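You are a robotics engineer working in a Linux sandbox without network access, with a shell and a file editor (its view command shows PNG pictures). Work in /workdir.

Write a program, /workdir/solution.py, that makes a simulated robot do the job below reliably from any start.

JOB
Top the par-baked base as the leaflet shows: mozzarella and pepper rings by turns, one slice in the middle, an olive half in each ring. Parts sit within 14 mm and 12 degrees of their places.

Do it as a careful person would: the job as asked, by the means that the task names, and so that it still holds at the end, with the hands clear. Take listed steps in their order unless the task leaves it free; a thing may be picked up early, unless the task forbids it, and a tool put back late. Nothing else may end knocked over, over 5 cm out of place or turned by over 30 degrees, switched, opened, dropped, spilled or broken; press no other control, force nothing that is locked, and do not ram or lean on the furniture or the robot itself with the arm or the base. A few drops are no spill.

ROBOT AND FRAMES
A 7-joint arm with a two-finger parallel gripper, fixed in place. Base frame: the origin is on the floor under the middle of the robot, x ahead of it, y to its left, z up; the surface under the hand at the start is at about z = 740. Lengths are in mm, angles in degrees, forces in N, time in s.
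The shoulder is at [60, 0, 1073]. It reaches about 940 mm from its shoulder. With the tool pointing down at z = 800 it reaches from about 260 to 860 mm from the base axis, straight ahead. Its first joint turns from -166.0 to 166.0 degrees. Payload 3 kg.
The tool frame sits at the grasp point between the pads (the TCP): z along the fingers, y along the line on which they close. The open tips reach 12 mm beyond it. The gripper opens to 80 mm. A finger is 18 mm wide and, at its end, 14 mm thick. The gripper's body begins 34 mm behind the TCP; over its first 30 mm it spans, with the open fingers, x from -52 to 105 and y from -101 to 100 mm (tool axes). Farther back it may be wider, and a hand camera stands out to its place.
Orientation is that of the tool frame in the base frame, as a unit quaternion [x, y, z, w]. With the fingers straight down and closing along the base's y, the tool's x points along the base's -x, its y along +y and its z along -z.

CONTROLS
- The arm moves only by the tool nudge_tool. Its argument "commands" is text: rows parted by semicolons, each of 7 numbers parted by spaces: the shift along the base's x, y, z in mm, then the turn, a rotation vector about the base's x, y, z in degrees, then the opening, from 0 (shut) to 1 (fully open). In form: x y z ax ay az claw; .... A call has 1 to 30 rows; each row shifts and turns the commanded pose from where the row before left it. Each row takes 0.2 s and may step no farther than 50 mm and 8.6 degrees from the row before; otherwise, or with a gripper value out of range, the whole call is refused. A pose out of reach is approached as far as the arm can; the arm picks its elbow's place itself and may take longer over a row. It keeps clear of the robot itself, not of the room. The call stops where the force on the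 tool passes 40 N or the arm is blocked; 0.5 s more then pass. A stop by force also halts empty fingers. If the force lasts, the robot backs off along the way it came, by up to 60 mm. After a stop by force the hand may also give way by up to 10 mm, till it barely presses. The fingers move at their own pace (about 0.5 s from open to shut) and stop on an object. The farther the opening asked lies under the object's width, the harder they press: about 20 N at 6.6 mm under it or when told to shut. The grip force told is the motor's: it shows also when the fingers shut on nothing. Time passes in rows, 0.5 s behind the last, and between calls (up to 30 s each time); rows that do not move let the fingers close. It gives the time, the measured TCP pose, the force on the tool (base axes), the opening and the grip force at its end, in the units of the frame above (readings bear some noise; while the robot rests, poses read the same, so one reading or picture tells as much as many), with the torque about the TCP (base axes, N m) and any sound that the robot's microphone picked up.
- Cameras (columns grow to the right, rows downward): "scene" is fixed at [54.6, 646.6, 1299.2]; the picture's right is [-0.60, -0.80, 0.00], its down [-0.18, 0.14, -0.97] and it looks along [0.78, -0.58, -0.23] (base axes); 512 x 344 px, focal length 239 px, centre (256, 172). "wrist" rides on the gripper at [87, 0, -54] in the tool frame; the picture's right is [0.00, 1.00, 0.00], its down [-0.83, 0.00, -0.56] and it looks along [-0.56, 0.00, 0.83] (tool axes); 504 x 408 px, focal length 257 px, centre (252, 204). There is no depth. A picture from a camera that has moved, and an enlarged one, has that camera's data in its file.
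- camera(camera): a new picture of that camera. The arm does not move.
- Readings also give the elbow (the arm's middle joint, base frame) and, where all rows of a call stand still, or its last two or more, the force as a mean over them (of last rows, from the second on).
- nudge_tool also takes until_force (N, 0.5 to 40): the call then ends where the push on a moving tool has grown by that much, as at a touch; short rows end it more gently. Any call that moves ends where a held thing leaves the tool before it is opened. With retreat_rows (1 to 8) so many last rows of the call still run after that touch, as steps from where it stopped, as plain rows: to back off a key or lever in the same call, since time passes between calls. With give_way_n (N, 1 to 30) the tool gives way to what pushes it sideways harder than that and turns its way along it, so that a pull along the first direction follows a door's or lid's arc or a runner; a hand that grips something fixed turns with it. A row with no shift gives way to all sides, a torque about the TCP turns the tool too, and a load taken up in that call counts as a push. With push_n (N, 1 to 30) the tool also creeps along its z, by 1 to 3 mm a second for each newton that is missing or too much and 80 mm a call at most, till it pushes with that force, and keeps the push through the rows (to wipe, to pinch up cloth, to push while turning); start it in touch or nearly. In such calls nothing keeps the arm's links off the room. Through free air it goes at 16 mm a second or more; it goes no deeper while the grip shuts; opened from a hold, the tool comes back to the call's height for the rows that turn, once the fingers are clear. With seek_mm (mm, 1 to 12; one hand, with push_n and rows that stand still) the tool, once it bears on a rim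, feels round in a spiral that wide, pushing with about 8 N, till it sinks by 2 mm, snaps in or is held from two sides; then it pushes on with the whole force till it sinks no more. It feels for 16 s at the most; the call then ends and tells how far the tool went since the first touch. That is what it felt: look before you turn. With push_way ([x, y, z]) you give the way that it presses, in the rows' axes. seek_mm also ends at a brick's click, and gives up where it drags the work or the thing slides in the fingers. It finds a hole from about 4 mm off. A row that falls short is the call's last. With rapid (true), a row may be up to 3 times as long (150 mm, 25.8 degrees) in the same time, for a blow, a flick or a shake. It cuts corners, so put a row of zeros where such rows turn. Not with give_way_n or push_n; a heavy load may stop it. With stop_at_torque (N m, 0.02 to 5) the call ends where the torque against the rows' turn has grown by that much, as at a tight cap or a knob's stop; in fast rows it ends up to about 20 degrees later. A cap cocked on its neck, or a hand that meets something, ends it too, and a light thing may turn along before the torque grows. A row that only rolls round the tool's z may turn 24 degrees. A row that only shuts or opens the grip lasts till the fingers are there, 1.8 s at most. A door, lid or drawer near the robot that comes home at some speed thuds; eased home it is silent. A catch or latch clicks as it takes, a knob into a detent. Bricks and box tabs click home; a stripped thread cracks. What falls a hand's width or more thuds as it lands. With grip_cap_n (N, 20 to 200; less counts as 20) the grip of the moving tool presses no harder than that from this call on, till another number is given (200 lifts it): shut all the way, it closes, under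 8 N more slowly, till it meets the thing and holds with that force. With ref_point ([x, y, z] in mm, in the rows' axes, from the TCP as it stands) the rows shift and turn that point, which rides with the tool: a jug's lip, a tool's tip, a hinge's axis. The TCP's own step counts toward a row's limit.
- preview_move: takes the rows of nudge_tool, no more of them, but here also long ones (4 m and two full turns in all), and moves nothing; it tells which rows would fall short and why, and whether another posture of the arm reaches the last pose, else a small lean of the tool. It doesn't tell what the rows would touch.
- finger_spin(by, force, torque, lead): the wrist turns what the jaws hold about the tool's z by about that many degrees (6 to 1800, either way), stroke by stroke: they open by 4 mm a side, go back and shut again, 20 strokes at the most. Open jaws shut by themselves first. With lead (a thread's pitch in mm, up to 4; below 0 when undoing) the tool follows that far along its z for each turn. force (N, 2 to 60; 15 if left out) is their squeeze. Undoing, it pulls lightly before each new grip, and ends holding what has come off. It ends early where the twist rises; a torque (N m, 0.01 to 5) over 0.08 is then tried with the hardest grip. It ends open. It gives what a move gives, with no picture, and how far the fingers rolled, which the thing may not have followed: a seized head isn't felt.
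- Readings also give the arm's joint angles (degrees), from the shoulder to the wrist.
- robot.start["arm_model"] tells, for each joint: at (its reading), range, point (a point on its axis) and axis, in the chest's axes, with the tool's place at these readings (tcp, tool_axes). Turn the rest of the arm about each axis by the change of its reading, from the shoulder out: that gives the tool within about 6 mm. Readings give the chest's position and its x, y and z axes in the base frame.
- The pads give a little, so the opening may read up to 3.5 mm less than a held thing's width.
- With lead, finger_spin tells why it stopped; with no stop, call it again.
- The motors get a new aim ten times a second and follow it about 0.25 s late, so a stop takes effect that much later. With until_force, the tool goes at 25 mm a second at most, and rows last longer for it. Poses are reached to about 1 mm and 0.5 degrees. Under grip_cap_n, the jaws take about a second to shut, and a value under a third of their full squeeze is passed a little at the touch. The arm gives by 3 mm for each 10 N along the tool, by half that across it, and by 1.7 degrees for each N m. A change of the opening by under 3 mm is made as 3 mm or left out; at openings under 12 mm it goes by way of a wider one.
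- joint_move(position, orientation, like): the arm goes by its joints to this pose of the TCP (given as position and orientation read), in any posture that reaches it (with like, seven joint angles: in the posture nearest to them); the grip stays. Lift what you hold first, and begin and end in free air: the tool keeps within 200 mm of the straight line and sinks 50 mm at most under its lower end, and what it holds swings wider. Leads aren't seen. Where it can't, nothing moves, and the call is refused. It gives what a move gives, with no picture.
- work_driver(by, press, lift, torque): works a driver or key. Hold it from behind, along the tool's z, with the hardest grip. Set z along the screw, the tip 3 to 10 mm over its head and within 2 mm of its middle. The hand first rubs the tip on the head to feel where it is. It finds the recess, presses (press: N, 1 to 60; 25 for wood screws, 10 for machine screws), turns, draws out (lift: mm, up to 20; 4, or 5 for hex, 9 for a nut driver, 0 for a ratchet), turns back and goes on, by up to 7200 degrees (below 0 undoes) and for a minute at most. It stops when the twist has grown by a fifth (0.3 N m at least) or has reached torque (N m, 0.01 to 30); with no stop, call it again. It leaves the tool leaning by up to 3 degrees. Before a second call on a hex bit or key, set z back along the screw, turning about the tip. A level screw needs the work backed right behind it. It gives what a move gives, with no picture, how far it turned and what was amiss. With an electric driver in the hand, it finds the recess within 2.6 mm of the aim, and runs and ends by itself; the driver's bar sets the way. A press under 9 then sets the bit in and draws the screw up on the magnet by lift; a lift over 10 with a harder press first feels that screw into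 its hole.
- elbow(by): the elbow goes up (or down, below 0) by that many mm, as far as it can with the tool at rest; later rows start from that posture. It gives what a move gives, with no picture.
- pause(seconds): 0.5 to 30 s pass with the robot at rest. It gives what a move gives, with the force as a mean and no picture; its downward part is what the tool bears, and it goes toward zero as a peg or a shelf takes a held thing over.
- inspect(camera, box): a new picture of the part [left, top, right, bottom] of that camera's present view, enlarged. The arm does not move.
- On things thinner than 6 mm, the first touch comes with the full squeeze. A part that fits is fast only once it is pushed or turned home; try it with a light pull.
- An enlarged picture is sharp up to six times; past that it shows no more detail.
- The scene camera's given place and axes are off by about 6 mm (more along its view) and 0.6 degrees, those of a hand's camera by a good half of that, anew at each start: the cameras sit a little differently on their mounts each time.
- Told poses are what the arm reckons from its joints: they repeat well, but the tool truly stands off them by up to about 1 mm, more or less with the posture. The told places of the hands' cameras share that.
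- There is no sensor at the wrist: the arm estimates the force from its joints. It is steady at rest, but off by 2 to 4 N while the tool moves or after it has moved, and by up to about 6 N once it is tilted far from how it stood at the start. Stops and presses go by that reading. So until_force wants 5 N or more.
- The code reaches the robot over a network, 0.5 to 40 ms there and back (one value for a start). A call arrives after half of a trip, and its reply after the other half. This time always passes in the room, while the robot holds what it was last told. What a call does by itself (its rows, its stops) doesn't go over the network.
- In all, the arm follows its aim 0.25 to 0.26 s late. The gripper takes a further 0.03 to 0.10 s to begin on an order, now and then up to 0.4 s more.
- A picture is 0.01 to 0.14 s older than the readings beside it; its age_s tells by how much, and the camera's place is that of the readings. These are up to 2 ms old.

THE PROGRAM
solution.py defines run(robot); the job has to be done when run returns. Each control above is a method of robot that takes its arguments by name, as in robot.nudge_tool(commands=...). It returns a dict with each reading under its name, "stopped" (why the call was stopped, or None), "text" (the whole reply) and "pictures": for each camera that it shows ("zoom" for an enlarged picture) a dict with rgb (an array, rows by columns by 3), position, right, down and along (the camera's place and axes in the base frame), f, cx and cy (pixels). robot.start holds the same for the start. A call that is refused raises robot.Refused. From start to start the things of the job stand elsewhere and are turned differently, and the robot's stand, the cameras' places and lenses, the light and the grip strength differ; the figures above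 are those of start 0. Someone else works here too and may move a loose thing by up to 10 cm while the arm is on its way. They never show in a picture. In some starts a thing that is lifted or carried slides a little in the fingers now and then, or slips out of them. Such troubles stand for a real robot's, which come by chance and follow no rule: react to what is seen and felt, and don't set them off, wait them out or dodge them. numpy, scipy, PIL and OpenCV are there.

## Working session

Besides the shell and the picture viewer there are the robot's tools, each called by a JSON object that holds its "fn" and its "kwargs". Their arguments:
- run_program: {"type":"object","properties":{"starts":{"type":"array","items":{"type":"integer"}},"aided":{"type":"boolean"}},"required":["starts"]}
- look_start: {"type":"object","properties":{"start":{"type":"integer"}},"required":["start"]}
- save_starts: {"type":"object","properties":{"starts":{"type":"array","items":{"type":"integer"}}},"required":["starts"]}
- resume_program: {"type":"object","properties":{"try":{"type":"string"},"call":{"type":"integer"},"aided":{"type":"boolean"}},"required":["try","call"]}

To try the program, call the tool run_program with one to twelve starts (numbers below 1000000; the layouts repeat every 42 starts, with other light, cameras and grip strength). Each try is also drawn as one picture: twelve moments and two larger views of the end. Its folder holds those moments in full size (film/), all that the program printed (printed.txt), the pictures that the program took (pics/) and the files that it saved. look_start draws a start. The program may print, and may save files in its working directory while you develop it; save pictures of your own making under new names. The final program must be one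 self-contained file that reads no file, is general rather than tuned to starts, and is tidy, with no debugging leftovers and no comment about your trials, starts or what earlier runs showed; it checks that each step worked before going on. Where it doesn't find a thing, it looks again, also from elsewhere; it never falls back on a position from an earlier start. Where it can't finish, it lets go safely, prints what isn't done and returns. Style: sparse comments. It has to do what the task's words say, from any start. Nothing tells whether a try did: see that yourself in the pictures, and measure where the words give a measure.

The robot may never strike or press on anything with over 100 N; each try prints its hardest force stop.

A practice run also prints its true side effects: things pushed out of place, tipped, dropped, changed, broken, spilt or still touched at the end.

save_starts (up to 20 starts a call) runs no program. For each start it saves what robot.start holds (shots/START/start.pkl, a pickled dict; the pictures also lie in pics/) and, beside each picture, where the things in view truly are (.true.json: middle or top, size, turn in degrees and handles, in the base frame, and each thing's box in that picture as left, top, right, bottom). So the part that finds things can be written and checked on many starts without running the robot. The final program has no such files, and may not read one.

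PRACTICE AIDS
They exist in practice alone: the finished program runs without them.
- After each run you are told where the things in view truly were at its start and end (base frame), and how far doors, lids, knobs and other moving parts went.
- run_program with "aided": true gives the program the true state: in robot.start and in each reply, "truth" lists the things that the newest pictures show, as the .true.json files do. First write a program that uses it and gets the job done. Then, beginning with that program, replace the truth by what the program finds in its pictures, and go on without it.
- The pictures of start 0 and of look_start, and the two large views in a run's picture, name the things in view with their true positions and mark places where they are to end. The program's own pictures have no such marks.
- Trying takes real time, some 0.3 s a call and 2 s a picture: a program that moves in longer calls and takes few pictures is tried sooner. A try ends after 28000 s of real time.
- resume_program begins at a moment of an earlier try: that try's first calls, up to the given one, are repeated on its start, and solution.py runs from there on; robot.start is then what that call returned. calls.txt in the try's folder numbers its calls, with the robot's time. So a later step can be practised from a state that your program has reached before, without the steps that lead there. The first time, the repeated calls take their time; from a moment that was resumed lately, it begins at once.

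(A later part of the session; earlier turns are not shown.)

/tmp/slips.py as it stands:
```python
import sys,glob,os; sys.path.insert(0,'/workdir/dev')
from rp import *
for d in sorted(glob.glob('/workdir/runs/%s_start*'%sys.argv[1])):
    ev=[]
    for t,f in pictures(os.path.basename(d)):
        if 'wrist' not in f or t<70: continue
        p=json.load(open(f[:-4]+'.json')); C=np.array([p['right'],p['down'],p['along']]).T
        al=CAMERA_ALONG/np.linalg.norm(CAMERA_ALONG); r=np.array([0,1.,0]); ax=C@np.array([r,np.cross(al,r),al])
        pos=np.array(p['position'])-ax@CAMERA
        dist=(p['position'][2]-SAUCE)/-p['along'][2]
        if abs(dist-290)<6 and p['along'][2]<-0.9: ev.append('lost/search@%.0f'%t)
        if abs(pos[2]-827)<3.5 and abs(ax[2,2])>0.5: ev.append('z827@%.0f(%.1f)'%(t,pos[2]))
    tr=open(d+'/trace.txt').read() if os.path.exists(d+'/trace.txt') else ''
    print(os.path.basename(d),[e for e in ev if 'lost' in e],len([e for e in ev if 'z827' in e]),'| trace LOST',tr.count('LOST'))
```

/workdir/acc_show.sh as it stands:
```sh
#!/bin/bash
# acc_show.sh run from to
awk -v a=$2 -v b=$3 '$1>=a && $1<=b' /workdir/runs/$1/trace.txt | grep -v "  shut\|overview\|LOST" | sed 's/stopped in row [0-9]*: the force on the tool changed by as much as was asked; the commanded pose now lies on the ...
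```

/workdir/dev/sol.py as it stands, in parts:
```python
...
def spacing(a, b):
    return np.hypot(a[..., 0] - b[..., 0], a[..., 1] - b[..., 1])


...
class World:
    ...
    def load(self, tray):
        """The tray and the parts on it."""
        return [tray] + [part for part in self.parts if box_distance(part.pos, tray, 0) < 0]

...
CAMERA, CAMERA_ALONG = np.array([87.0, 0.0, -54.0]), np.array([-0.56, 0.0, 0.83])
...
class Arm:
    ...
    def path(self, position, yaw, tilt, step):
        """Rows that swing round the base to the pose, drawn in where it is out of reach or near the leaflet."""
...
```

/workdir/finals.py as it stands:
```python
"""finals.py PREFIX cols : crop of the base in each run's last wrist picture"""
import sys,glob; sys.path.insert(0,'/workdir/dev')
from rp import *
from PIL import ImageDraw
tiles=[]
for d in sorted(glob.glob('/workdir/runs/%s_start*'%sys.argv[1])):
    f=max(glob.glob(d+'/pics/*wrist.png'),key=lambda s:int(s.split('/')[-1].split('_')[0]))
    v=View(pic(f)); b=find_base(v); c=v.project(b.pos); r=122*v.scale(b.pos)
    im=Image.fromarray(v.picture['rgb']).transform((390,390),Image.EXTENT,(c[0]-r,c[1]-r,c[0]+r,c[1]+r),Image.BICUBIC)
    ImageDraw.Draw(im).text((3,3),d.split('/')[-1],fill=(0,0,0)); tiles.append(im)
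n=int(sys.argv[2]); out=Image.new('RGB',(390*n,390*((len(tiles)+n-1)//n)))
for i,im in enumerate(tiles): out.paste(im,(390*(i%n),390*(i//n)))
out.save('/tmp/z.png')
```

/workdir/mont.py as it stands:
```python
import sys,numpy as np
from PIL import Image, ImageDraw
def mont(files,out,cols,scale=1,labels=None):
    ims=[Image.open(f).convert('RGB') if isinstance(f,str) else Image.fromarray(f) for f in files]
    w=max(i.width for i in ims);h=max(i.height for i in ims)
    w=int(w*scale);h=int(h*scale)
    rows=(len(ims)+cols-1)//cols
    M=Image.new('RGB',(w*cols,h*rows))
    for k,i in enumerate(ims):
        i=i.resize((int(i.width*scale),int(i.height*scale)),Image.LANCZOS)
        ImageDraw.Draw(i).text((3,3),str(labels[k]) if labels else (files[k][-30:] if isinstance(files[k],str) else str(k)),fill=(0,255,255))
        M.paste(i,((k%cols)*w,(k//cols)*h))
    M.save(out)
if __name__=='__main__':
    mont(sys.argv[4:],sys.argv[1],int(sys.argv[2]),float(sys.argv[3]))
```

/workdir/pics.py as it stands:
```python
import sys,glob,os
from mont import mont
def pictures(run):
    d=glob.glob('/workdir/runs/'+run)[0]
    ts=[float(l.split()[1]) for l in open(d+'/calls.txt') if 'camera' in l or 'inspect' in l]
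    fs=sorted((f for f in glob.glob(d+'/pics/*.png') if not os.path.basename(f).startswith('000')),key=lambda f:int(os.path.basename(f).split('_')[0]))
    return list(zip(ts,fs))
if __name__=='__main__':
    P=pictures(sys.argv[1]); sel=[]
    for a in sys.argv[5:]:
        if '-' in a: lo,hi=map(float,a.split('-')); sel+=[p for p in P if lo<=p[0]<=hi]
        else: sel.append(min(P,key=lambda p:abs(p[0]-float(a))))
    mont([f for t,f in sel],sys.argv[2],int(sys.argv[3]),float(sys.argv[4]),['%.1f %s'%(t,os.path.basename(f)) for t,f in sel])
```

{"fn": "run_program", "kwargs": {"starts": [169,173,174,178,179,181,184,189,190,193,209,211]}}

```text
start 169: the program ran to its end; ended at 461 s after 306 calls; force stops 0; side effects: none; picture: runs/053_start169/film.png
truly, at the start (base frame, mm): mozzarella slice middle [525.0, -298.0, 749.0], turned -90.0 degrees; mozzarella slice middle [611.0, -272.0, 749.0], turned 8.0 degrees; mozzarella slice middle [585.0, -359.0, 749.0], turned -36.0 degrees; mozzarella slice middle [672.0, -332.0, 749.0], turned 126.0 degrees; mozzarella slice middle [645.0, -419.0, 749.0], turned 153.0 degrees; green pepper ring middle [289.0, -703.0, 748.0], turned -136.0 degrees; black tray middle [613.0, -330.0, 745.0], turned -135.0 degrees
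truly, at the end (base frame, mm): mozzarella slice middle [418.0, -594.0, 764.0], turned -142.0 degrees; mozzarella slice middle [419.0, -519.0, 764.0], turned -15.0 degrees; mozzarella slice middle [495.0, -518.0, 764.0], turned -22.0 degrees; mozzarella slice middle [418.0, -443.0, 764.0], turned 66.0 degrees; mozzarella slice middle [343.0, -518.0, 764.0], turned 146.0 degrees; green pepper ring middle [365.0, -572.0, 763.0], turned 46.0 degrees; green pepper ring middle [472.0, -571.0, 763.0], turned 45.0 degrees; green pepper ring middle [364.0, -465.0, 763.0], turned -136.0 degrees; green pepper ring middle [473.0, -464.0, 763.0], turned 45.0 degrees; black olive half middle [472.0, -464.0, 764.0], turned -134.0 degrees; black olive half middle [471.0, -570.0, 764.0], turned -129.0 degrees; black olive half middle [364.0, -572.0, 764.0], turned -133.0 degrees; black olive half middle [364.0, -464.0, 764.0], turned -136.0 degrees; par-baked base middle [419.0, -518.0, 759.0], turned -135.0 degrees; round serving board middle [419.0, -518.0, 746.0], turned -135.0 degrees; black tray middle [613.0, -330.0, 745.0], turned -135.0 degrees

start 173: the program ran to its end; ended at 387 s after 263 calls; force stops 0; side effects: none; picture: runs/053_start173/film.png
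truly, at the start (base frame, mm): mozzarella slice middle [178.0, 706.0, 749.0], turned 2.0 degrees; mozzarella slice middle [236.0, 769.0, 749.0], turned 56.0 degrees; green pepper ring middle [633.0, 531.0, 748.0], turned -112.0 degrees; green pepper ring middle [699.0, 454.0, 748.0], turned 136.0 degrees; green pepper ring middle [586.0, 455.0, 748.0], turned 70.0 degrees; green pepper ring middle [642.0, 398.0, 748.0], turned 61.0 degrees; black olive half middle [544.0, 408.0, 749.0], turned -138.0 degrees; black olive half middle [593.0, 358.0, 749.0], turned -147.0 degrees; black olive half middle [516.0, 355.0, 749.0], turned 59.0 degrees; black olive half middle [563.0, 328.0, 749.0], turned -150.0 degrees; par-baked base middle [412.0, 595.0, 759.0], turned -45.0 degrees; round serving board middle [412.0, 595.0, 746.0], turned -45.0 degrees; white tray middle [610.0, 423.0, 745.0], turned -46.0 degrees
truly, at the end (base frame, mm): mozzarella slice middle [487.0, 594.0, 764.0], turned -60.0 degrees; mozzarella slice middle [413.0, 596.0, 764.0], turned 85.0 degrees; mozzarella slice middle [413.0, 519.0, 764.0], turned 41.0 degrees; mozzarella slice middle [336.0, 597.0, 764.0], turned 106.0 degrees; mozzarella slice middle [413.0, 671.0, 764.0], turned -122.0 degrees; green pepper ring middle [467.0, 542.0, 763.0], turned -45.0 degrees; green pepper ring middle [467.0, 649.0, 763.0], turned 135.0 degrees; green pepper ring middle [360.0, 649.0, 763.0], turned 45.0 degrees; green pepper ring middle [359.0, 541.0, 763.0], turned 46.0 degrees; black olive half middle [360.0, 651.0, 764.0], turned -46.0 degrees; black olive half middle [466.0, 650.0, 764.0], turned -44.0 degrees; black olive half middle [469.0, 539.0, 764.0], turned 137.0 degrees; black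 olive half middle [360.0, 542.0, 764.0], turned -44.0 degrees; par-baked base middle [412.0, 595.0, 759.0], turned -45.0 degrees; round serving board middle [412.0, 595.0, 746.0], turned -45.0 degrees; white tray middle [610.0, 423.0, 745.0], turned -46.0 degrees

start 174: the program ran to its end; ended at 390 s after 263 calls; force stops 0; side effects: none; picture: runs/053_start174/film.png
truly, at the start (base frame, mm): mozzarella slice middle [336.0, 568.0, 749.0], turned 1.0 degrees; mozzarella slice middle [308.0, 654.0, 749.0], turned 99.0 degrees; mozzarella slice middle [395.0, 629.0, 749.0], turned 55.0 degrees; mozzarella slice middle [381.0, 723.0, 749.0], turned -145.0 degrees; mozzarella slice middle [455.0, 690.0, 749.0], turned -116.0 degrees; green pepper ring middle [786.0, 386.0, 748.0], turned -119.0 degrees; green pepper ring middle [843.0, 313.0, 748.0], turned 139.0 degrees; green pepper ring middle [730.0, 309.0, 748.0], turned 73.0 degrees; green pepper ring middle [789.0, 255.0, 748.0], turned 64.0 degrees; black olive half middle [691.0, 260.0, 749.0], turned -135.0 degrees; black olive half middle [742.0, 212.0, 749.0], turned -145.0 degrees; black olive half middle [664.0, 211.0, 749.0], turned 49.0 degrees; black olive half middle [734.0, 162.0, 749.0], turned -78.0 degrees
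truly, at the end (base frame, mm): mozzarella slice middle [629.0, 453.0, 764.0], turned -52.0 degrees; mozzarella slice middle [553.0, 455.0, 764.0], turned 75.0 degrees; mozzarella slice middle [553.0, 380.0, 764.0], turned 63.0 degrees; mozzarella slice middle [475.0, 453.0, 764.0], turned 148.0 degrees; mozzarella slice middle [553.0, 530.0, 764.0], turned -117.0 degrees; green pepper ring middle [608.0, 399.0, 763.0], turned -136.0 degrees; green pepper ring middle [606.0, 507.0, 763.0], turned 135.0 degrees; green pepper ring middle [499.0, 509.0, 763.0], turned 136.0 degrees; green pepper ring middle [500.0, 400.0, 763.0], turned 45.0 degrees; black olive half middle [499.0, 400.0, 764.0], turned -45.0 degrees; black olive half middle [498.0, 508.0, 764.0], turned -44.0 degrees; black olive half middle [605.0, 506.0, 764.0], turned 136.0 degrees; black olive half middle [606.0, 399.0, 764.0], turned -44.0 degrees; par-baked base middle [553.0, 454.0, 759.0], turned -45.0 degrees; round serving board middle [553.0, 454.0, 746.0], turned -45.0 degrees

start 178: the program ran to its end; ended at 418 s after 285 calls; force stops 0; side effects: none; picture: runs/053_start178/film.png
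truly, at the start (base frame, mm): mozzarella slice middle [173.0, 707.0, 749.0], turned -3.0 degrees; mozzarella slice middle [151.0, 794.0, 749.0], turned 95.0 degrees; mozzarella slice middle [237.0, 763.0, 749.0], turned 51.0 degrees; mozzarella slice middle [216.0, 851.0, 749.0], turned -147.0 degrees; mozzarella slice middle [300.0, 820.0, 749.0], turned -120.0 degrees; green pepper ring middle [652.0, 505.0, 748.0], turned -17.0 degrees; green pepper ring middle [719.0, 429.0, 748.0], turned 16.0 degrees; green pepper ring middle [581.0, 440.0, 748.0], turned 71.0 degrees; green pepper ring middle [638.0, 383.0, 748.0], turned 62.0 degrees; black olive half middle [540.0, 392.0, 749.0], turned -137.0 degrees; black olive half middle [619.0, 306.0, 749.0], turned 33.0 degrees; black olive half middle [511.0, 362.0, 749.0], turned -148.0 degrees; black olive half middle [525.0, 323.0, 749.0], turned -136.0 degrees; par-baked base middle [412.0, 595.0, 759.0], turned -45.0 degrees; round serving board middle [412.0, 595.0, 746.0], turned -45.0 degrees
truly, at the end (base frame, mm): mozzarella slice middle [487.0, 592.0, 764.0], turned -80.0 degrees; mozzarella slice middle [413.0, 596.0, 764.0], turned 87.0 degrees; mozzarella slice middle [410.0, 519.0, 764.0], turned 34.0 degrees; mozzarella slice middle [335.0, 598.0, 764.0], turned 121.0 degrees; mozzarella slice middle [414.0, 670.0, 764.0], turned -133.0 degrees; green pepper ring middle [468.0, 648.0, 763.0], turned 43.0 degrees; green pepper ring middle [464.0, 540.0, 763.0], turned 43.0 degrees; green pepper ring middle [361.0, 651.0, 763.0], turned 43.0 degrees; green pepper ring middle [357.0, 544.0, 763.0], turned 43.0 degrees; black olive half middle [361.0, 651.0, 764.0], turned -47.0 degrees; black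 olive half middle [464.0, 540.0, 764.0], turned 134.0 degrees; black olive half middle [468.0, 648.0, 764.0], turned -46.0 degrees; black olive half middle [357.0, 544.0, 764.0], turned -48.0 degrees; par-baked base middle [412.0, 595.0, 759.0], turned -45.0 degrees; round serving board middle [412.0, 595.0, 746.0], turned -45.0 degrees; white tray middle [606.0, 408.0, 745.0], turned -45.0 degrees

start 179: the program ran to its end; ended at 435 s after 299 calls; force stops 0; side effects: none; picture: runs/053_start179/film.png
truly, at the start (base frame, mm): mozzarella slice middle [333.0, 576.0, 749.0], turned 4.0 degrees; mozzarella slice middle [300.0, 661.0, 749.0], turned 102.0 degrees; mozzarella slice middle [388.0, 640.0, 749.0], turned 58.0 degrees; mozzarella slice middle [357.0, 725.0, 749.0], turned -140.0 degrees; mozzarella slice middle [457.0, 713.0, 749.0], turned -175.0 degrees; green pepper ring middle [791.0, 348.0, 748.0], turned 85.0 degrees; green pepper ring middle [843.0, 287.0, 748.0], turned 132.0 degrees; green pepper ring middle [730.0, 296.0, 748.0], turned 66.0 degrees; green pepper ring middle [782.0, 235.0, 748.0], turned 57.0 degrees; black olive half middle [686.0, 252.0, 749.0], turned -141.0 degrees; black olive half middle [731.0, 198.0, 749.0], turned -151.0 degrees; black olive half middle [620.0, 245.0, 749.0], turned -162.0 degrees; black olive half middle [690.0, 151.0, 749.0], turned 81.0 degrees
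truly, at the end (base frame, mm): mozzarella slice middle [553.0, 376.0, 764.0], turned 3.0 degrees; mozzarella slice middle [629.0, 453.0, 764.0], turned 41.0 degrees; mozzarella slice middle [553.0, 453.0, 764.0], turned 43.0 degrees; mozzarella slice middle [478.0, 454.0, 764.0], turned 160.0 degrees; mozzarella slice middle [553.0, 530.0, 764.0], turned 42.0 degrees; green pepper ring middle [608.0, 509.0, 763.0], turned 135.0 degrees; green pepper ring middle [607.0, 400.0, 763.0], turned 45.0 degrees; green pepper ring middle [501.0, 508.0, 763.0], turned 135.0 degrees; green pepper ring middle [501.0, 400.0, 763.0], turned 44.0 degrees; black olive half middle [501.0, 508.0, 764.0], turned -45.0 degrees; black olive half middle [608.0, 508.0, 764.0], turned -44.0 degrees; black olive half middle [609.0, 400.0, 764.0], turned 138.0 degrees; black olive half middle [501.0, 400.0, 764.0], turned 133.0 degrees; par-baked base middle [553.0, 454.0, 759.0], turned -45.0 degrees; round serving board middle [553.0, 454.0, 746.0], turned -45.0 degrees

start 181: the program ran to its end; ended at 395 s after 278 calls; force stops 0; side effects: none; picture: runs/053_start181/film.png
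truly, at the start (base frame, mm): mozzarella slice middle [279.0, 634.0, 749.0], turned 6.0 degrees; mozzarella slice middle [243.0, 717.0, 749.0], turned 104.0 degrees; mozzarella slice middle [332.0, 700.0, 749.0], turned 61.0 degrees; mozzarella slice middle [297.0, 784.0, 749.0], turned -138.0 degrees; mozzarella slice middle [382.0, 780.0, 749.0], turned 66.0 degrees; green pepper ring middle [709.0, 426.0, 748.0], turned 89.0 degrees; green pepper ring middle [784.0, 354.0, 748.0], turned -161.0 degrees; green pepper ring middle [652.0, 369.0, 748.0], turned 71.0 degrees; green pepper ring middle [709.0, 313.0, 748.0], turned 62.0 degrees; black olive half middle [611.0, 321.0, 749.0], turned -137.0 degrees; black olive half middle [660.0, 272.0, 749.0], turned -147.0 degrees; black olive half middle [559.0, 298.0, 749.0], turned 101.0 degrees; black olive half middle [642.0, 233.0, 749.0], turned -97.0 degrees
truly, at the end (base frame, mm): mozzarella slice middle [557.0, 526.0, 764.0], turned -64.0 degrees; mozzarella slice middle [482.0, 525.0, 764.0], turned 80.0 degrees; mozzarella slice middle [481.0, 449.0, 764.0], turned 45.0 degrees; mozzarella slice middle [406.0, 525.0, 764.0], turned 140.0 degrees; mozzarella slice middle [481.0, 601.0, 764.0], turned 66.0 degrees; green pepper ring middle [428.0, 579.0, 763.0], turned 134.0 degrees; green pepper ring middle [535.0, 472.0, 763.0], turned 134.0 degrees; green pepper ring middle [535.0, 579.0, 763.0], turned 135.0 degrees; green pepper ring middle [428.0, 472.0, 763.0], turned 45.0 degrees; black olive half middle [429.0, 576.0, 764.0], turned -45.0 degrees; black olive half middle [535.0, 578.0, 764.0], turned -43.0 degrees; black olive half middle [534.0, 471.0, 764.0], turned 135.0 degrees; black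 olive half middle [428.0, 471.0, 764.0], turned -47.0 degrees; par-baked base middle [482.0, 525.0, 759.0], turned -45.0 degrees; round serving board middle [482.0, 525.0, 746.0], turned -45.0 degrees

start 184: the program ran to its end; ended at 412 s after 273 calls; force stops 0; side effects: none; picture: runs/053_start184/film.png
truly, at the start (base frame, mm): mozzarella slice middle [258.0, 652.0, 749.0], turned 5.0 degrees; mozzarella slice middle [223.0, 736.0, 749.0], turned 103.0 degrees; mozzarella slice middle [312.0, 718.0, 749.0], turned 59.0 degrees; mozzarella slice middle [279.0, 802.0, 749.0], turned -139.0 degrees; mozzarella slice middle [367.0, 783.0, 749.0], turned -112.0 degrees; green pepper ring middle [716.0, 429.0, 748.0], turned 90.0 degrees; green pepper ring middle [773.0, 372.0, 748.0], turned 137.0 degrees; green pepper ring middle [660.0, 372.0, 748.0], turned 71.0 degrees; green pepper ring middle [716.0, 315.0, 748.0], turned 62.0 degrees; black olive half middle [619.0, 324.0, 749.0], turned -137.0 degrees; black olive half middle [668.0, 274.0, 749.0], turned -147.0 degrees; black olive half middle [555.0, 302.0, 749.0], turned -112.0 degrees; black olive half middle [639.0, 245.0, 749.0], turned -150.0 degrees
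truly, at the end (base frame, mm): mozzarella slice middle [483.0, 525.0, 764.0], turned 9.0 degrees; mozzarella slice middle [560.0, 524.0, 764.0], turned 35.0 degrees; mozzarella slice middle [483.0, 449.0, 764.0], turned 44.0 degrees; mozzarella slice middle [406.0, 525.0, 764.0], turned 138.0 degrees; mozzarella slice middle [483.0, 600.0, 764.0], turned -105.0 degrees; green pepper ring middle [536.0, 578.0, 763.0], turned -135.0 degrees; green pepper ring middle [536.0, 472.0, 763.0], turned 45.0 degrees; green pepper ring middle [429.0, 580.0, 763.0], turned 45.0 degrees; green pepper ring middle [429.0, 472.0, 763.0], turned 135.0 degrees; black olive half middle [535.0, 578.0, 764.0], turned -44.0 degrees; black olive half middle [428.0, 580.0, 764.0], turned -45.0 degrees; black olive half middle [535.0, 471.0, 764.0], turned -44.0 degrees; black olive half middle [429.0, 473.0, 764.0], turned -46.0 degrees; par-baked base middle [482.0, 525.0, 759.0], turned -45.0 degrees; round serving board middle [482.0, 525.0, 746.0], turned -45.0 degrees

start 189: the program ran to its end; ended at 374 s after 249 calls; force stops 0; side effects: none; picture: runs/053_start189/film.png
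truly, at the start (base frame, mm): mozzarella slice middle [190.0, 683.0, 749.0], turned -48.0 degrees; mozzarella slice middle [161.0, 780.0, 749.0], turned 100.0 degrees; mozzarella slice middle [249.0, 757.0, 749.0], turned 57.0 degrees; mozzarella slice middle [220.0, 843.0, 749.0], turned -142.0 degrees; mozzarella slice middle [307.0, 820.0, 749.0], turned -115.0 degrees; green pepper ring middle [643.0, 496.0, 748.0], turned 91.0 degrees; green pepper ring middle [721.0, 428.0, 748.0], turned -151.0 degrees; green pepper ring middle [587.0, 438.0, 748.0], turned 72.0 degrees; green pepper ring middle [646.0, 383.0, 748.0], turned 63.0 degrees; black olive half middle [548.0, 389.0, 749.0], turned -135.0 degrees; black olive half middle [599.0, 341.0, 749.0], turned -145.0 degrees; black olive half middle [519.0, 358.0, 749.0], turned -147.0 degrees; black olive half middle [570.0, 310.0, 749.0], turned -148.0 degrees
truly, at the end (base frame, mm): mozzarella slice middle [413.0, 595.0, 764.0], turned -48.0 degrees; mozzarella slice middle [487.0, 596.0, 764.0], turned 172.0 degrees; mozzarella slice middle [413.0, 519.0, 764.0], turned 35.0 degrees; mozzarella slice middle [335.0, 594.0, 764.0], turned 128.0 degrees; mozzarella slice middle [412.0, 671.0, 764.0], turned -122.0 degrees; green pepper ring middle [358.0, 649.0, 763.0], turned 136.0 degrees; green pepper ring middle [467.0, 541.0, 763.0], turned 136.0 degrees; green pepper ring middle [465.0, 650.0, 763.0], turned 135.0 degrees; green pepper ring middle [360.0, 542.0, 763.0], turned 46.0 degrees; black olive half middle [358.0, 648.0, 764.0], turned -43.0 degrees; black olive half middle [466.0, 648.0, 764.0], turned -43.0 degrees; black olive half middle [467.0, 540.0, 764.0], turned -45.0 degrees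; black olive half middle [359.0, 540.0, 764.0], turned -45.0 degrees; par-baked base middle [412.0, 595.0, 759.0], turned -45.0 degrees; round serving board middle [412.0, 595.0, 746.0], turned -45.0 degrees; white tray middle [613.0, 407.0, 745.0], turned -43.0 degrees

start 190: the program ran to its end; ended at 574 s after 391 calls; force stops 0; side effects: none; picture: runs/053_start190/film.png
truly, at the start (base frame, mm): mozzarella slice middle [247.0, 636.0, 749.0], turned -1.0 degrees; mozzarella slice middle [222.0, 722.0, 749.0], turned 97.0 degrees; mozzarella slice middle [308.0, 694.0, 749.0], turned 53.0 degrees; mozzarella slice middle [284.0, 782.0, 749.0], turned -145.0 degrees; mozzarella slice middle [370.0, 753.0, 749.0], turned -118.0 degrees; green pepper ring middle [709.0, 426.0, 748.0], turned 89.0 degrees; green pepper ring middle [765.0, 369.0, 748.0], turned 137.0 degrees; green pepper ring middle [652.0, 369.0, 748.0], turned 71.0 degrees; green pepper ring middle [709.0, 313.0, 748.0], turned 62.0 degrees; black olive half middle [611.0, 321.0, 749.0], turned -137.0 degrees; black olive half middle [660.0, 272.0, 749.0], turned -147.0 degrees; black olive half middle [585.0, 223.0, 745.0], turned 124.0 degrees; black olive half middle [645.0, 201.0, 749.0], turned 157.0 degrees
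truly, at the end (base frame, mm): mozzarella slice middle [482.0, 449.0, 764.0], turned -24.0 degrees; mozzarella slice middle [482.0, 526.0, 764.0], turned 79.0 degrees; mozzarella slice middle [560.0, 524.0, 764.0], turned -18.0 degrees; mozzarella slice middle [407.0, 524.0, 764.0], turned 167.0 degrees; mozzarella slice middle [482.0, 601.0, 764.0], turned -119.0 degrees; green pepper ring middle [428.0, 579.0, 763.0], turned 135.0 degrees; green pepper ring middle [536.0, 472.0, 763.0], turned 45.0 degrees; green pepper ring middle [538.0, 578.0, 763.0], turned -45.0 degrees; green pepper ring middle [428.0, 471.0, 763.0], turned 45.0 degrees; black olive half middle [427.0, 578.0, 764.0], turned -44.0 degrees; black olive half middle [538.0, 576.0, 764.0], turned -42.0 degrees; black olive half middle [428.0, 469.0, 764.0], turned 134.0 degrees; black olive half middle [536.0, 470.0, 764.0], turned 135.0 degrees; par-baked base middle [482.0, 525.0, 759.0], turned -45.0 degrees; round serving board middle [482.0, 525.0, 746.0], turned -45.0 degrees

start 193: the program ran to its end; ended at 428 s after 293 calls; force stops 0; side effects: none; picture: runs/053_start193/film.png
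truly, at the start (base frame, mm): mozzarella slice middle [345.0, 563.0, 749.0], turned 4.0 degrees; mozzarella slice middle [312.0, 647.0, 749.0], turned 102.0 degrees; mozzarella slice middle [400.0, 627.0, 749.0], turned 58.0 degrees; mozzarella slice middle [368.0, 712.0, 749.0], turned -140.0 degrees; mozzarella slice middle [456.0, 691.0, 749.0], turned -113.0 degrees; green pepper ring middle [770.0, 374.0, 748.0], turned 50.0 degrees; green pepper ring middle [853.0, 310.0, 748.0], turned 129.0 degrees; green pepper ring middle [723.0, 298.0, 748.0], turned 71.0 degrees; green pepper ring middle [779.0, 242.0, 748.0], turned 62.0 degrees; black olive half middle [682.0, 250.0, 749.0], turned -137.0 degrees; black olive half middle [780.0, 144.0, 745.0], turned 117.0 degrees; black olive half middle [633.0, 221.0, 749.0], turned 139.0 degrees; black olive half middle [701.0, 171.0, 749.0], turned -150.0 degrees; par-baked base middle [553.0, 454.0, 759.0], turned -45.0 degrees; round serving board middle [553.0, 454.0, 746.0], turned -45.0 degrees
truly, at the end (base frame, mm): mozzarella slice middle [630.0, 453.0, 764.0], turned -49.0 degrees; mozzarella slice middle [555.0, 530.0, 764.0], turned 79.0 degrees; mozzarella slice middle [554.0, 377.0, 764.0], turned 59.0 degrees; mozzarella slice middle [553.0, 454.0, 764.0], turned -162.0 degrees; mozzarella slice middle [477.0, 453.0, 764.0], turned -158.0 degrees; green pepper ring middle [608.0, 509.0, 763.0], turned 46.0 degrees; green pepper ring middle [608.0, 401.0, 763.0], turned 45.0 degrees; green pepper ring middle [500.0, 509.0, 763.0], turned 136.0 degrees; green pepper ring middle [499.0, 399.0, 763.0], turned 45.0 degrees; black olive half middle [500.0, 508.0, 764.0], turned -45.0 degrees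; black olive half middle [500.0, 399.0, 764.0], turned 136.0 degrees; black olive half middle [607.0, 401.0, 764.0], turned 137.0 degrees; black olive half middle [608.0, 508.0, 764.0], turned -43.0 degrees; par-baked base middle [553.0, 454.0, 759.0], turned -45.0 degrees; round serving board middle [553.0, 454.0, 746.0], turned -45.0 degrees

start 209: the program ran to its end; ended at 487 s after 309 calls; force stops 0; side effects: none; picture: runs/053_start209/film.png
truly, at the start (base frame, mm): mozzarella slice middle [194.0, 691.0, 749.0], turned 4.0 degrees; mozzarella slice middle [162.0, 775.0, 749.0], turned 102.0 degrees; mozzarella slice middle [250.0, 755.0, 749.0], turned 58.0 degrees; mozzarella slice middle [219.0, 840.0, 749.0], turned -140.0 degrees; mozzarella slice middle [307.0, 819.0, 749.0], turned -113.0 degrees; green pepper ring middle [637.0, 499.0, 748.0], turned 92.0 degrees; green pepper ring middle [696.0, 445.0, 748.0], turned 139.0 degrees; green pepper ring middle [583.0, 440.0, 748.0], turned 73.0 degrees; green pepper ring middle [642.0, 386.0, 748.0], turned 65.0 degrees; black olive half middle [544.0, 390.0, 749.0], turned -134.0 degrees; black olive half middle [596.0, 343.0, 749.0], turned -144.0 degrees; black olive half middle [543.0, 318.0, 749.0], turned -49.0 degrees; black olive half middle [566.0, 287.0, 749.0], turned 38.0 degrees
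truly, at the end (base frame, mm): mozzarella slice middle [409.0, 518.0, 764.0], turned -4.0 degrees; mozzarella slice middle [410.0, 595.0, 764.0], turned 85.0 degrees; mozzarella slice middle [487.0, 595.0, 764.0], turned -15.0 degrees; mozzarella slice middle [335.0, 598.0, 764.0], turned 114.0 degrees; mozzarella slice middle [412.0, 670.0, 764.0], turned -131.0 degrees; green pepper ring middle [464.0, 541.0, 763.0], turned 133.0 degrees; green pepper ring middle [359.0, 652.0, 763.0], turned 134.0 degrees; green pepper ring middle [356.0, 543.0, 763.0], turned 135.0 degrees; green pepper ring middle [467.0, 648.0, 763.0], turned 44.0 degrees; black olive half middle [360.0, 651.0, 764.0], turned -46.0 degrees; black olive half middle [467.0, 647.0, 764.0], turned -44.0 degrees; black olive half middle [463.0, 541.0, 764.0], turned -46.0 degrees; black olive half middle [356.0, 543.0, 764.0], turned 136.0 degrees; par-baked base middle [412.0, 595.0, 759.0], turned -45.0 degrees; round serving board middle [412.0, 595.0, 746.0], turned -45.0 degrees; white tray middle [609.0, 410.0, 745.0], turned -42.0 degrees

start 211: the program ran to its end; ended at 429 s after 293 calls; force stops 0; side effects: none; picture: runs/053_start211/film.png
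truly, at the start (base frame, mm): mozzarella slice middle [525.0, -298.0, 749.0], turned -90.0 degrees; mozzarella slice middle [611.0, -272.0, 749.0], turned 8.0 degrees; mozzarella slice middle [585.0, -359.0, 749.0], turned -36.0 degrees; mozzarella slice middle [672.0, -332.0, 749.0], turned 126.0 degrees; mozzarella slice middle [645.0, -419.0, 749.0], turned 153.0 degrees; green pepper ring middle [352.0, -759.0, 748.0], turned 138.0 degrees; green pepper ring middle [262.0, -836.0, 748.0], turned 75.0 degrees; green pepper ring middle [289.0, -703.0, 748.0], turned -136.0 degrees; green pepper ring middle [215.0, -751.0, 748.0], turned -30.0 degrees; black olive half middle [227.0, -654.0, 749.0], turned 131.0 degrees; black olive half middle [176.0, -702.0, 749.0], turned 121.0 degrees; black olive half middle [213.0, -597.0, 749.0], turned -85.0 degrees; black olive half middle [147.0, -671.0, 749.0], turned 118.0 degrees; par-baked base middle [419.0, -518.0, 759.0], turned -135.0 degrees
truly, at the end (base frame, mm): mozzarella slice middle [417.0, -593.0, 764.0], turned -143.0 degrees; mozzarella slice middle [494.0, -517.0, 764.0], turned 11.0 degrees; mozzarella slice middle [419.0, -517.0, 764.0], turned -49.0 degrees; mozzarella slice middle [342.0, -517.0, 764.0], turned 111.0 degrees; mozzarella slice middle [418.0, -442.0, 764.0], turned 123.0 degrees; green pepper ring middle [364.0, -571.0, 763.0], turned 45.0 degrees; green pepper ring middle [471.0, -571.0, 763.0], turned 45.0 degrees; green pepper ring middle [365.0, -463.0, 763.0], turned -135.0 degrees; green pepper ring middle [473.0, -463.0, 763.0], turned 45.0 degrees; black olive half middle [472.0, -463.0, 764.0], turned -136.0 degrees; black olive half middle [470.0, -570.0, 764.0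], turned -134.0 degrees; black olive half middle [363.0, -571.0, 764.0], turned -135.0 degrees; black olive half middle [363.0, -463.0, 764.0], turned -137.0 degrees; par-baked base middle [419.0, -518.0, 759.0], turned -135.0 degrees; round serving board middle [419.0, -518.0, 746.0], turned -135.0 degrees; black tray middle [613.0, -330.0, 745.0], turned -135.0 degrees
```

```bash
cd /workdir; cat > /tmp/chk2.py <<'E'
import numpy as np
D={
169:((419,-518),-135,"418,-594 419,-519 495,-518 418,-443 343,-518","365,-572,46 472,-571,45 364,-465,-136 473,-464,45","472,-464,-134 471,-570,-129 364,-572,-133 364,-464,-136"),
173:((412,595),-45,"487,594 413,596 413,519 336,597 413,671","467,542,-45 467,649,135 360,649,45 359,541,46","360,651,-46 466,650,-44 469,539,137 360,542,-44"),
174:((553,454),-45,"629,453 553,455 553,380 475,453 553,530","608,399,-136 606,507,135 499,509,136 500,400,45","499,400,-45 498,508,-44 605,506,136 606,399,-44"),
178:((412,595),-45,"487,592 413,596 410,519 335,598 414,670","468,648,43 464,540,43 361,651,43 357,544,43","361,651,-47 464,540,134 468,648,-46 357,544,-48"),
179:((553,454),-45,"553,376 629,453 553,453 478,454 553,530","608,509,135 607,400,45 501,508,135 501,400,44","501,508,-45 608,508,-44 609,400,138 501,400,133"),
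181:((482,525),-45,"557,526 482,525 481,449 406,525 481,601","428,579,134 535,472,134 535,579,135 428,472,45","429,576,-45 535,578,-43 534,471,135 428,471,-47"),
184:((482,525),-45,"483,525 560,524 483,449 406,525 483,600","536,578,-135 536,472,45 429,580,45 429,472,135","535,578,-44 428,580,-45 535,471,-44 429,473,-46"),
189:((412,595),-45,"413,595 487,596 413,519 335,594 412,671","358,649,136 467,541,136 465,650,135 360,542,46","358,648,-43 466,648,-43 467,540,-45 359,540,-45"),
190:((482,525),-45,"482,449 482,526 560,524 407,524 482,601","428,579,135 536,472,45 538,578,-45 428,471,45","427,578,-44 538,576,-42 428,469,134 536,470,135"),
193:((553,454),-45,"630,453 555,530 554,377 553,454 477,453","608,509,46 608,401,45 500,509,136 499,399,45","500,508,-45 500,399,136 607,401,137 608,508,-43"),
209:((412,595),-45,"409,518 410,595 487,595 335,598 412,670","464,541,133 359,652,134 356,543,135 467,648,44","360,651,-46 467,647,-44 463,541,-46 356,543,136"),
211:((419,-518),-135,"417,-593 494,-517 419,-517 342,-517 418,-442","364,-571,45 471,-571,45 365,-463,-135 473,-463,45","472,-463,-136 470,-570,-134 363,-571,-135 363,-463,-137")}
h=lambda a:np.array([np.cos(np.radians(a)),np.sin(np.radians(a))])
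for s,(b,a,*parts) in D.items():
    b=np.array(b); P=[np.array([[float(x) for x in t.split(',')] for t in p.split()]) for p in parts]
    T=[[b]+[b+76*h(a+45+90*k) for k in range(4)]]+[[b+76*h(a+90*k) for k in range(4)]]*2
    e=max(min(np.linalg.norm(p[:,:2]-t,axis=1)) for p,ts in zip(P,T) for t in ts)
    y=max(abs((P[1][:,2]-a+45)%90-45).max(),abs((P[2][:,2]-a+90)%180-90).max())
    print(s,'%.1f mm %.0f deg'%(e,y))
E
python3 /tmp/chk2.py; for d in runs/053*; do echo "$(basename $d): [$(cat $d/printed.txt)] $(cmp $d/solution.py solution.py && echo same)"; done; python3 /tmp/slips.py 053; python3 finals.py 053 4
```

```text
169 2.5 mm 6 deg
173 4.0 mm 2 deg
174 2.5 mm 1 deg
178 3.6 mm 3 deg
179 2.3 mm 3 deg
181 2.8 mm 2 deg
184 2.2 mm 1 deg
189 1.9 mm 2 deg
190 3.6 mm 3 deg
193 2.0 mm 2 deg
209 3.3 mm 2 deg
211 3.2 mm 2 deg
053_start169: [] same
053_start173: [] same
053_start174: [] same
053_start178: [] same
053_start179: [] same
053_start181: [] same
053_start184: [] same
053_start189: [] same
053_start190: [] same
053_start193: [] same
053_start209: [] same
053_start211: [] same
053_start169 [] 20 | trace LOST 0
053_start173 [] 16 | trace LOST 0
053_start174 [] 13 | trace LOST 0
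053_start178 [] 16 | trace LOST 0
053_start179 [] 17 | trace LOST 0
053_start181 [] 15 | trace LOST 0
053_start184 [] 15 | trace LOST 0
053_start189 [] 13 | trace LOST 0
053_start190 ['lost/search@244'] 19 | trace LOST 0
053_start193 [] 14 | trace LOST 0
053_start209 [] 16 | trace LOST 0
053_start211 [] 17 | trace LOST 0
```

View /tmp/z.png

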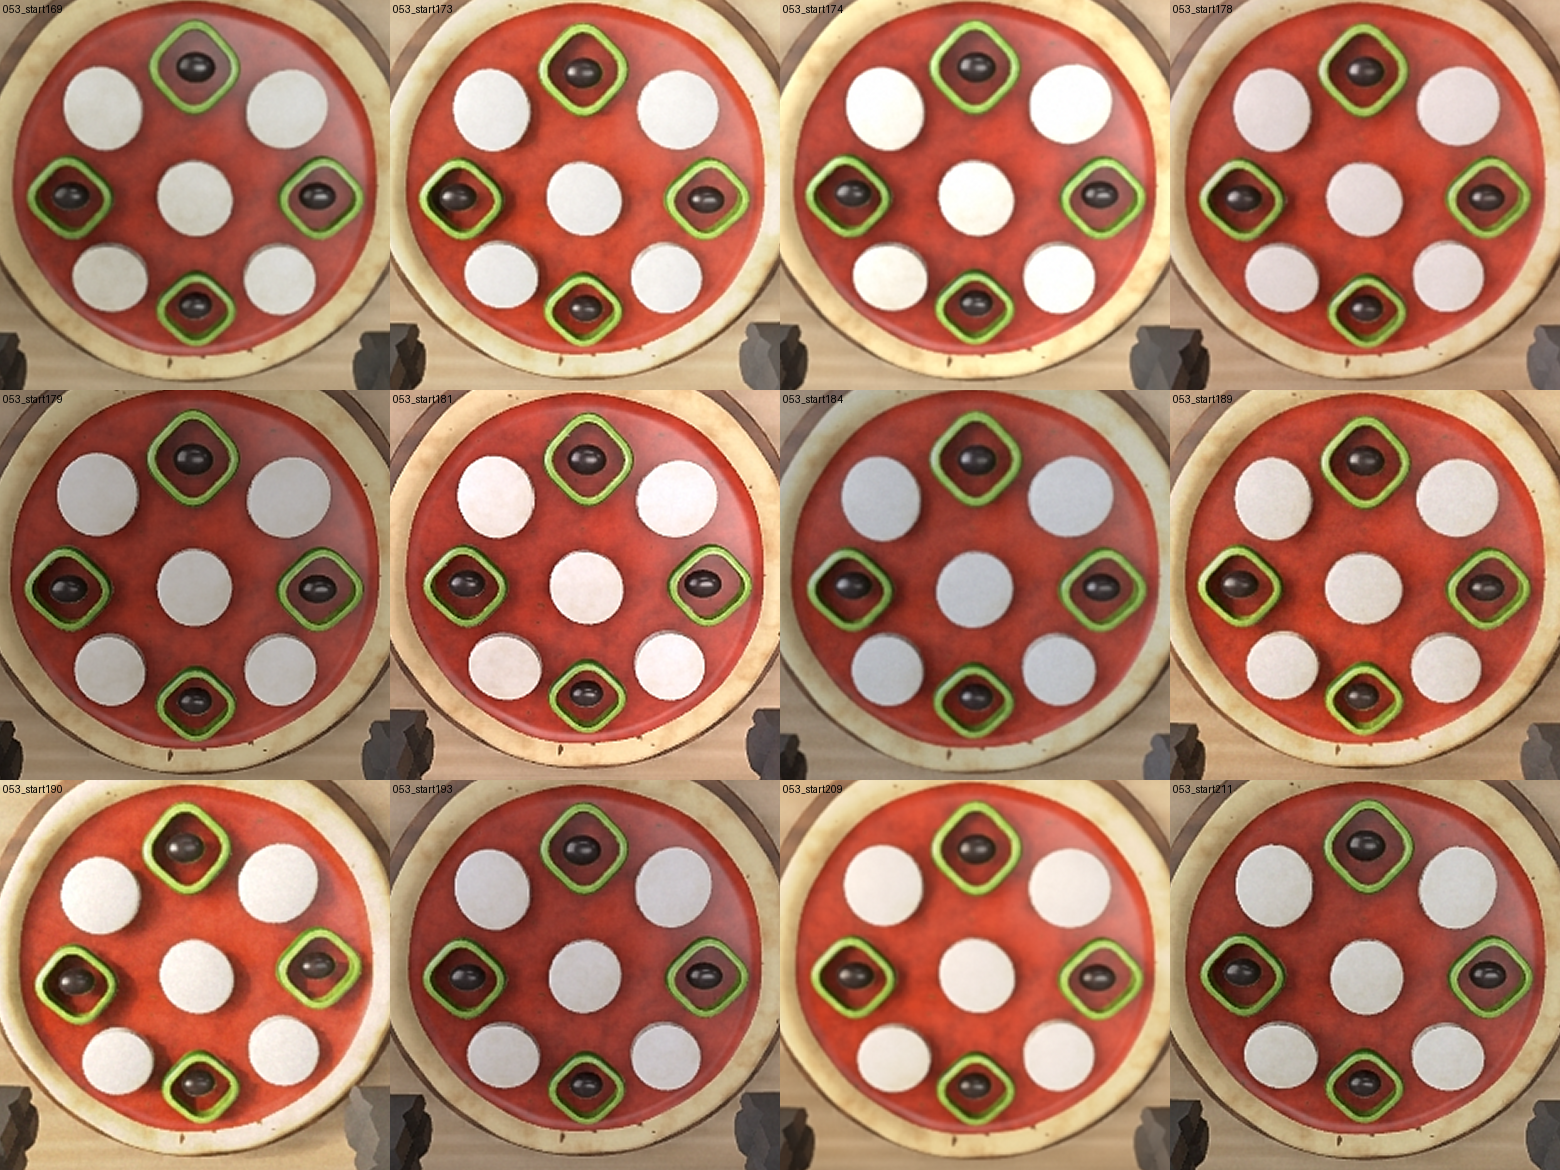

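```bash
cd /workdir; python3 - <<'E'
from pics import pictures
from mont import mont
F,L=[],[]
for run,t in (('052_start159',81),('052_start164',232),('053_start190',244)):
    P=[p for p in pictures(run) if 'wrist' in p[1] and p[0]<=t+1][-5:]
    F+=[p[1] for p in P]; L+=['%s %.0f'%(run[-3:],p[0]) for p in P]
mont(F,'/tmp/z.png',5,0.62,L)
E
cat > /tmp/lift.py <<'E'
import sys,glob,os; sys.path.insert(0,'/workdir/dev')
from rp import *
al=CAMERA_ALONG/np.linalg.norm(CAMERA_ALONG); r=np.array([0,1.,0])
for d in sorted(x for p in sys.argv[1:] for x in glob.glob('/workdir/runs/%s_start*'%p)):
    Q=[]
    for t,f in pictures(os.path.basename(d)):
        if 'wrist' not in f or t<60: continue
        p=json.load(open(f[:-4]+'.json')); C=np.array([p['right'],p['down'],p['along']]).T
        ax=C@np.array([r,np.cross(al,r),al]); Q.append((t,np.array(p['position'])-ax@CAMERA))
    ev=[]
    for a,b,c in zip(Q,Q[1:],Q[2:]):
        if a[1][2]<800 and b[1][2]<812 and spacing(a[1],b[1])<3 and spacing(b[1],c[1])<3 and abs(c[1][2]-827)<4 and c[0]-b[0]<4: ev.append('%.0f'%b[0])
    for a,c in zip(Q,Q[1:]):
        if a[1][2]<790 and spacing(a[1],c[1])<3 and abs(c[1][2]-827)<4 and c[0]-a[0]<5 and '%.0f'%a[0] not in ev: ev.append('nopick%.0f'%a[0])
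    print(os.path.basename(d),ev)
E
python3 /tmp/lift.py 051 052 053
```

```text
051_start145 []
051_start146 []
051_start147 []
051_start148 ['nopick147']
051_start149 []
051_start150 []
051_start151 ['148']
051_start152 []
052_start153 []
052_start154 []
052_start155 []
052_start156 []
052_start157 []
052_start158 ['168']
052_start159 []
052_start160 ['nopick134']
052_start161 ['nopick134']
052_start162 []
052_start163 []
052_start164 []
053_start169 ['nopick101', 'nopick386']
053_start173 ['nopick80']
053_start174 []
053_start178 []
053_start179 ['173']
053_start181 []
053_start184 ['nopick107']
053_start189 []
053_start190 ['nopick466']
053_start193 []
053_start209 []
053_start211 ['148', '161']
```

View /tmp/z.png

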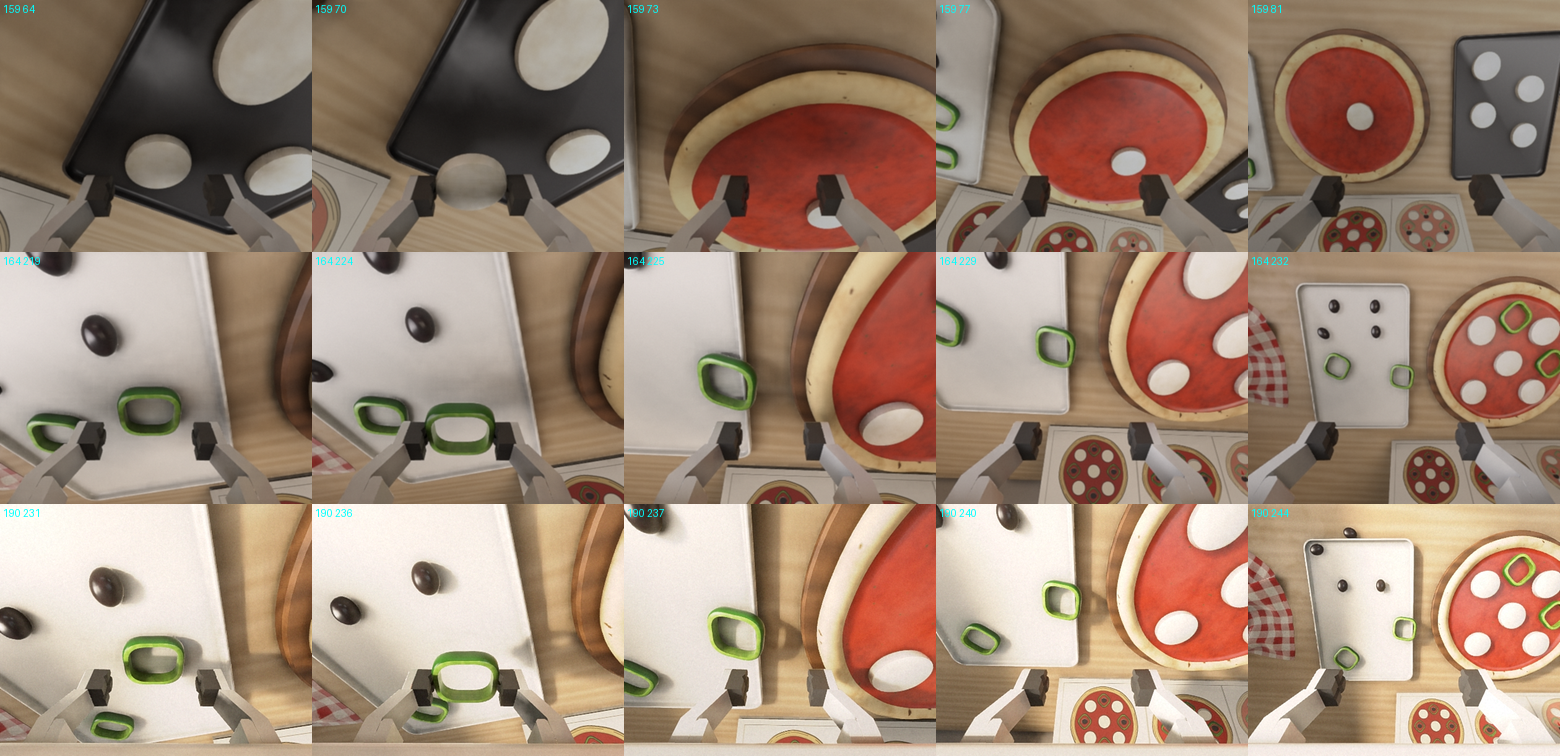

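```bash
cd /workdir; ./acc_show.sh 051_start148 138 165 150; python3 - <<'E'
from pics import pictures
from mont import mont
F,L=[],[]
for run,t in (('052_start158',168),('053_start179',173),('053_start211',148),('053_start211',161),('053_start169',101),('053_start169',386),('053_start190',466),('052_start160',134)):
    P=[p for p in pictures(run) if 'wrist' in p[1]]; i=min(range(len(P)),key=lambda i:abs(P[i][0]-t)); P=P[i-1:i+2]
    F+=[p[1] for p in P]; L+=['%s %.0f'%(run[-3:],p[0]) for p in P]
mont(F,'/tmp/z.png',6,0.5,L)
E
```

```text
140.7 -> [-0.2 -1.7 0. ] yaw -0.0 m1.00
147.0 pick slice [221.6 721.2 744. ] yaw 0 m0.92 grip 90/0 w57/43.0 c0.0 now [-4.7 -1.1] 0.00/1.00
148.4 gone slice [221.6 721.2 744. ] m0.02 True True
148.4 new slice [177.6 692.2 744. ] [0. 0. 0.] m1.00 sw-0.1 9
153.7 pick slice [246.3 634.4 744. ] yaw 0 m0.98 grip 90/0 w57/43.0 c0.0 now [-0.1 0.3] 1.00/1.00
159.6 hand [-0.1 -1.1 14.4] yaw 0.2 m0.61/0.61 sw-0.4 True w43.2 F1.4
162.6 hand [-0.9 -1.4 14.4] yaw 0.2 m0.62/0.62 sw-0.2 True w43.2 F1.5
```

View /tmp/z.png

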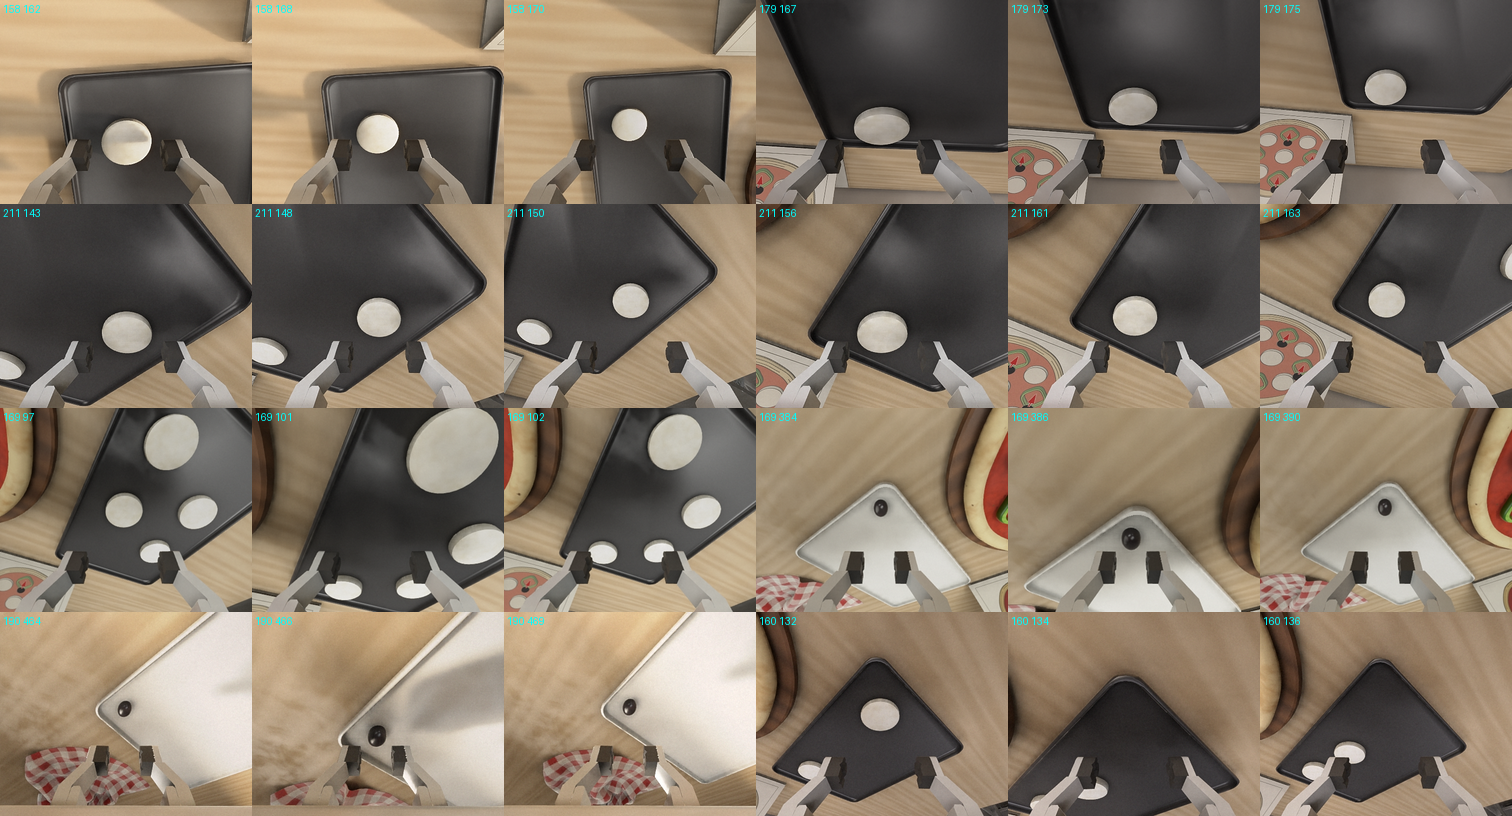

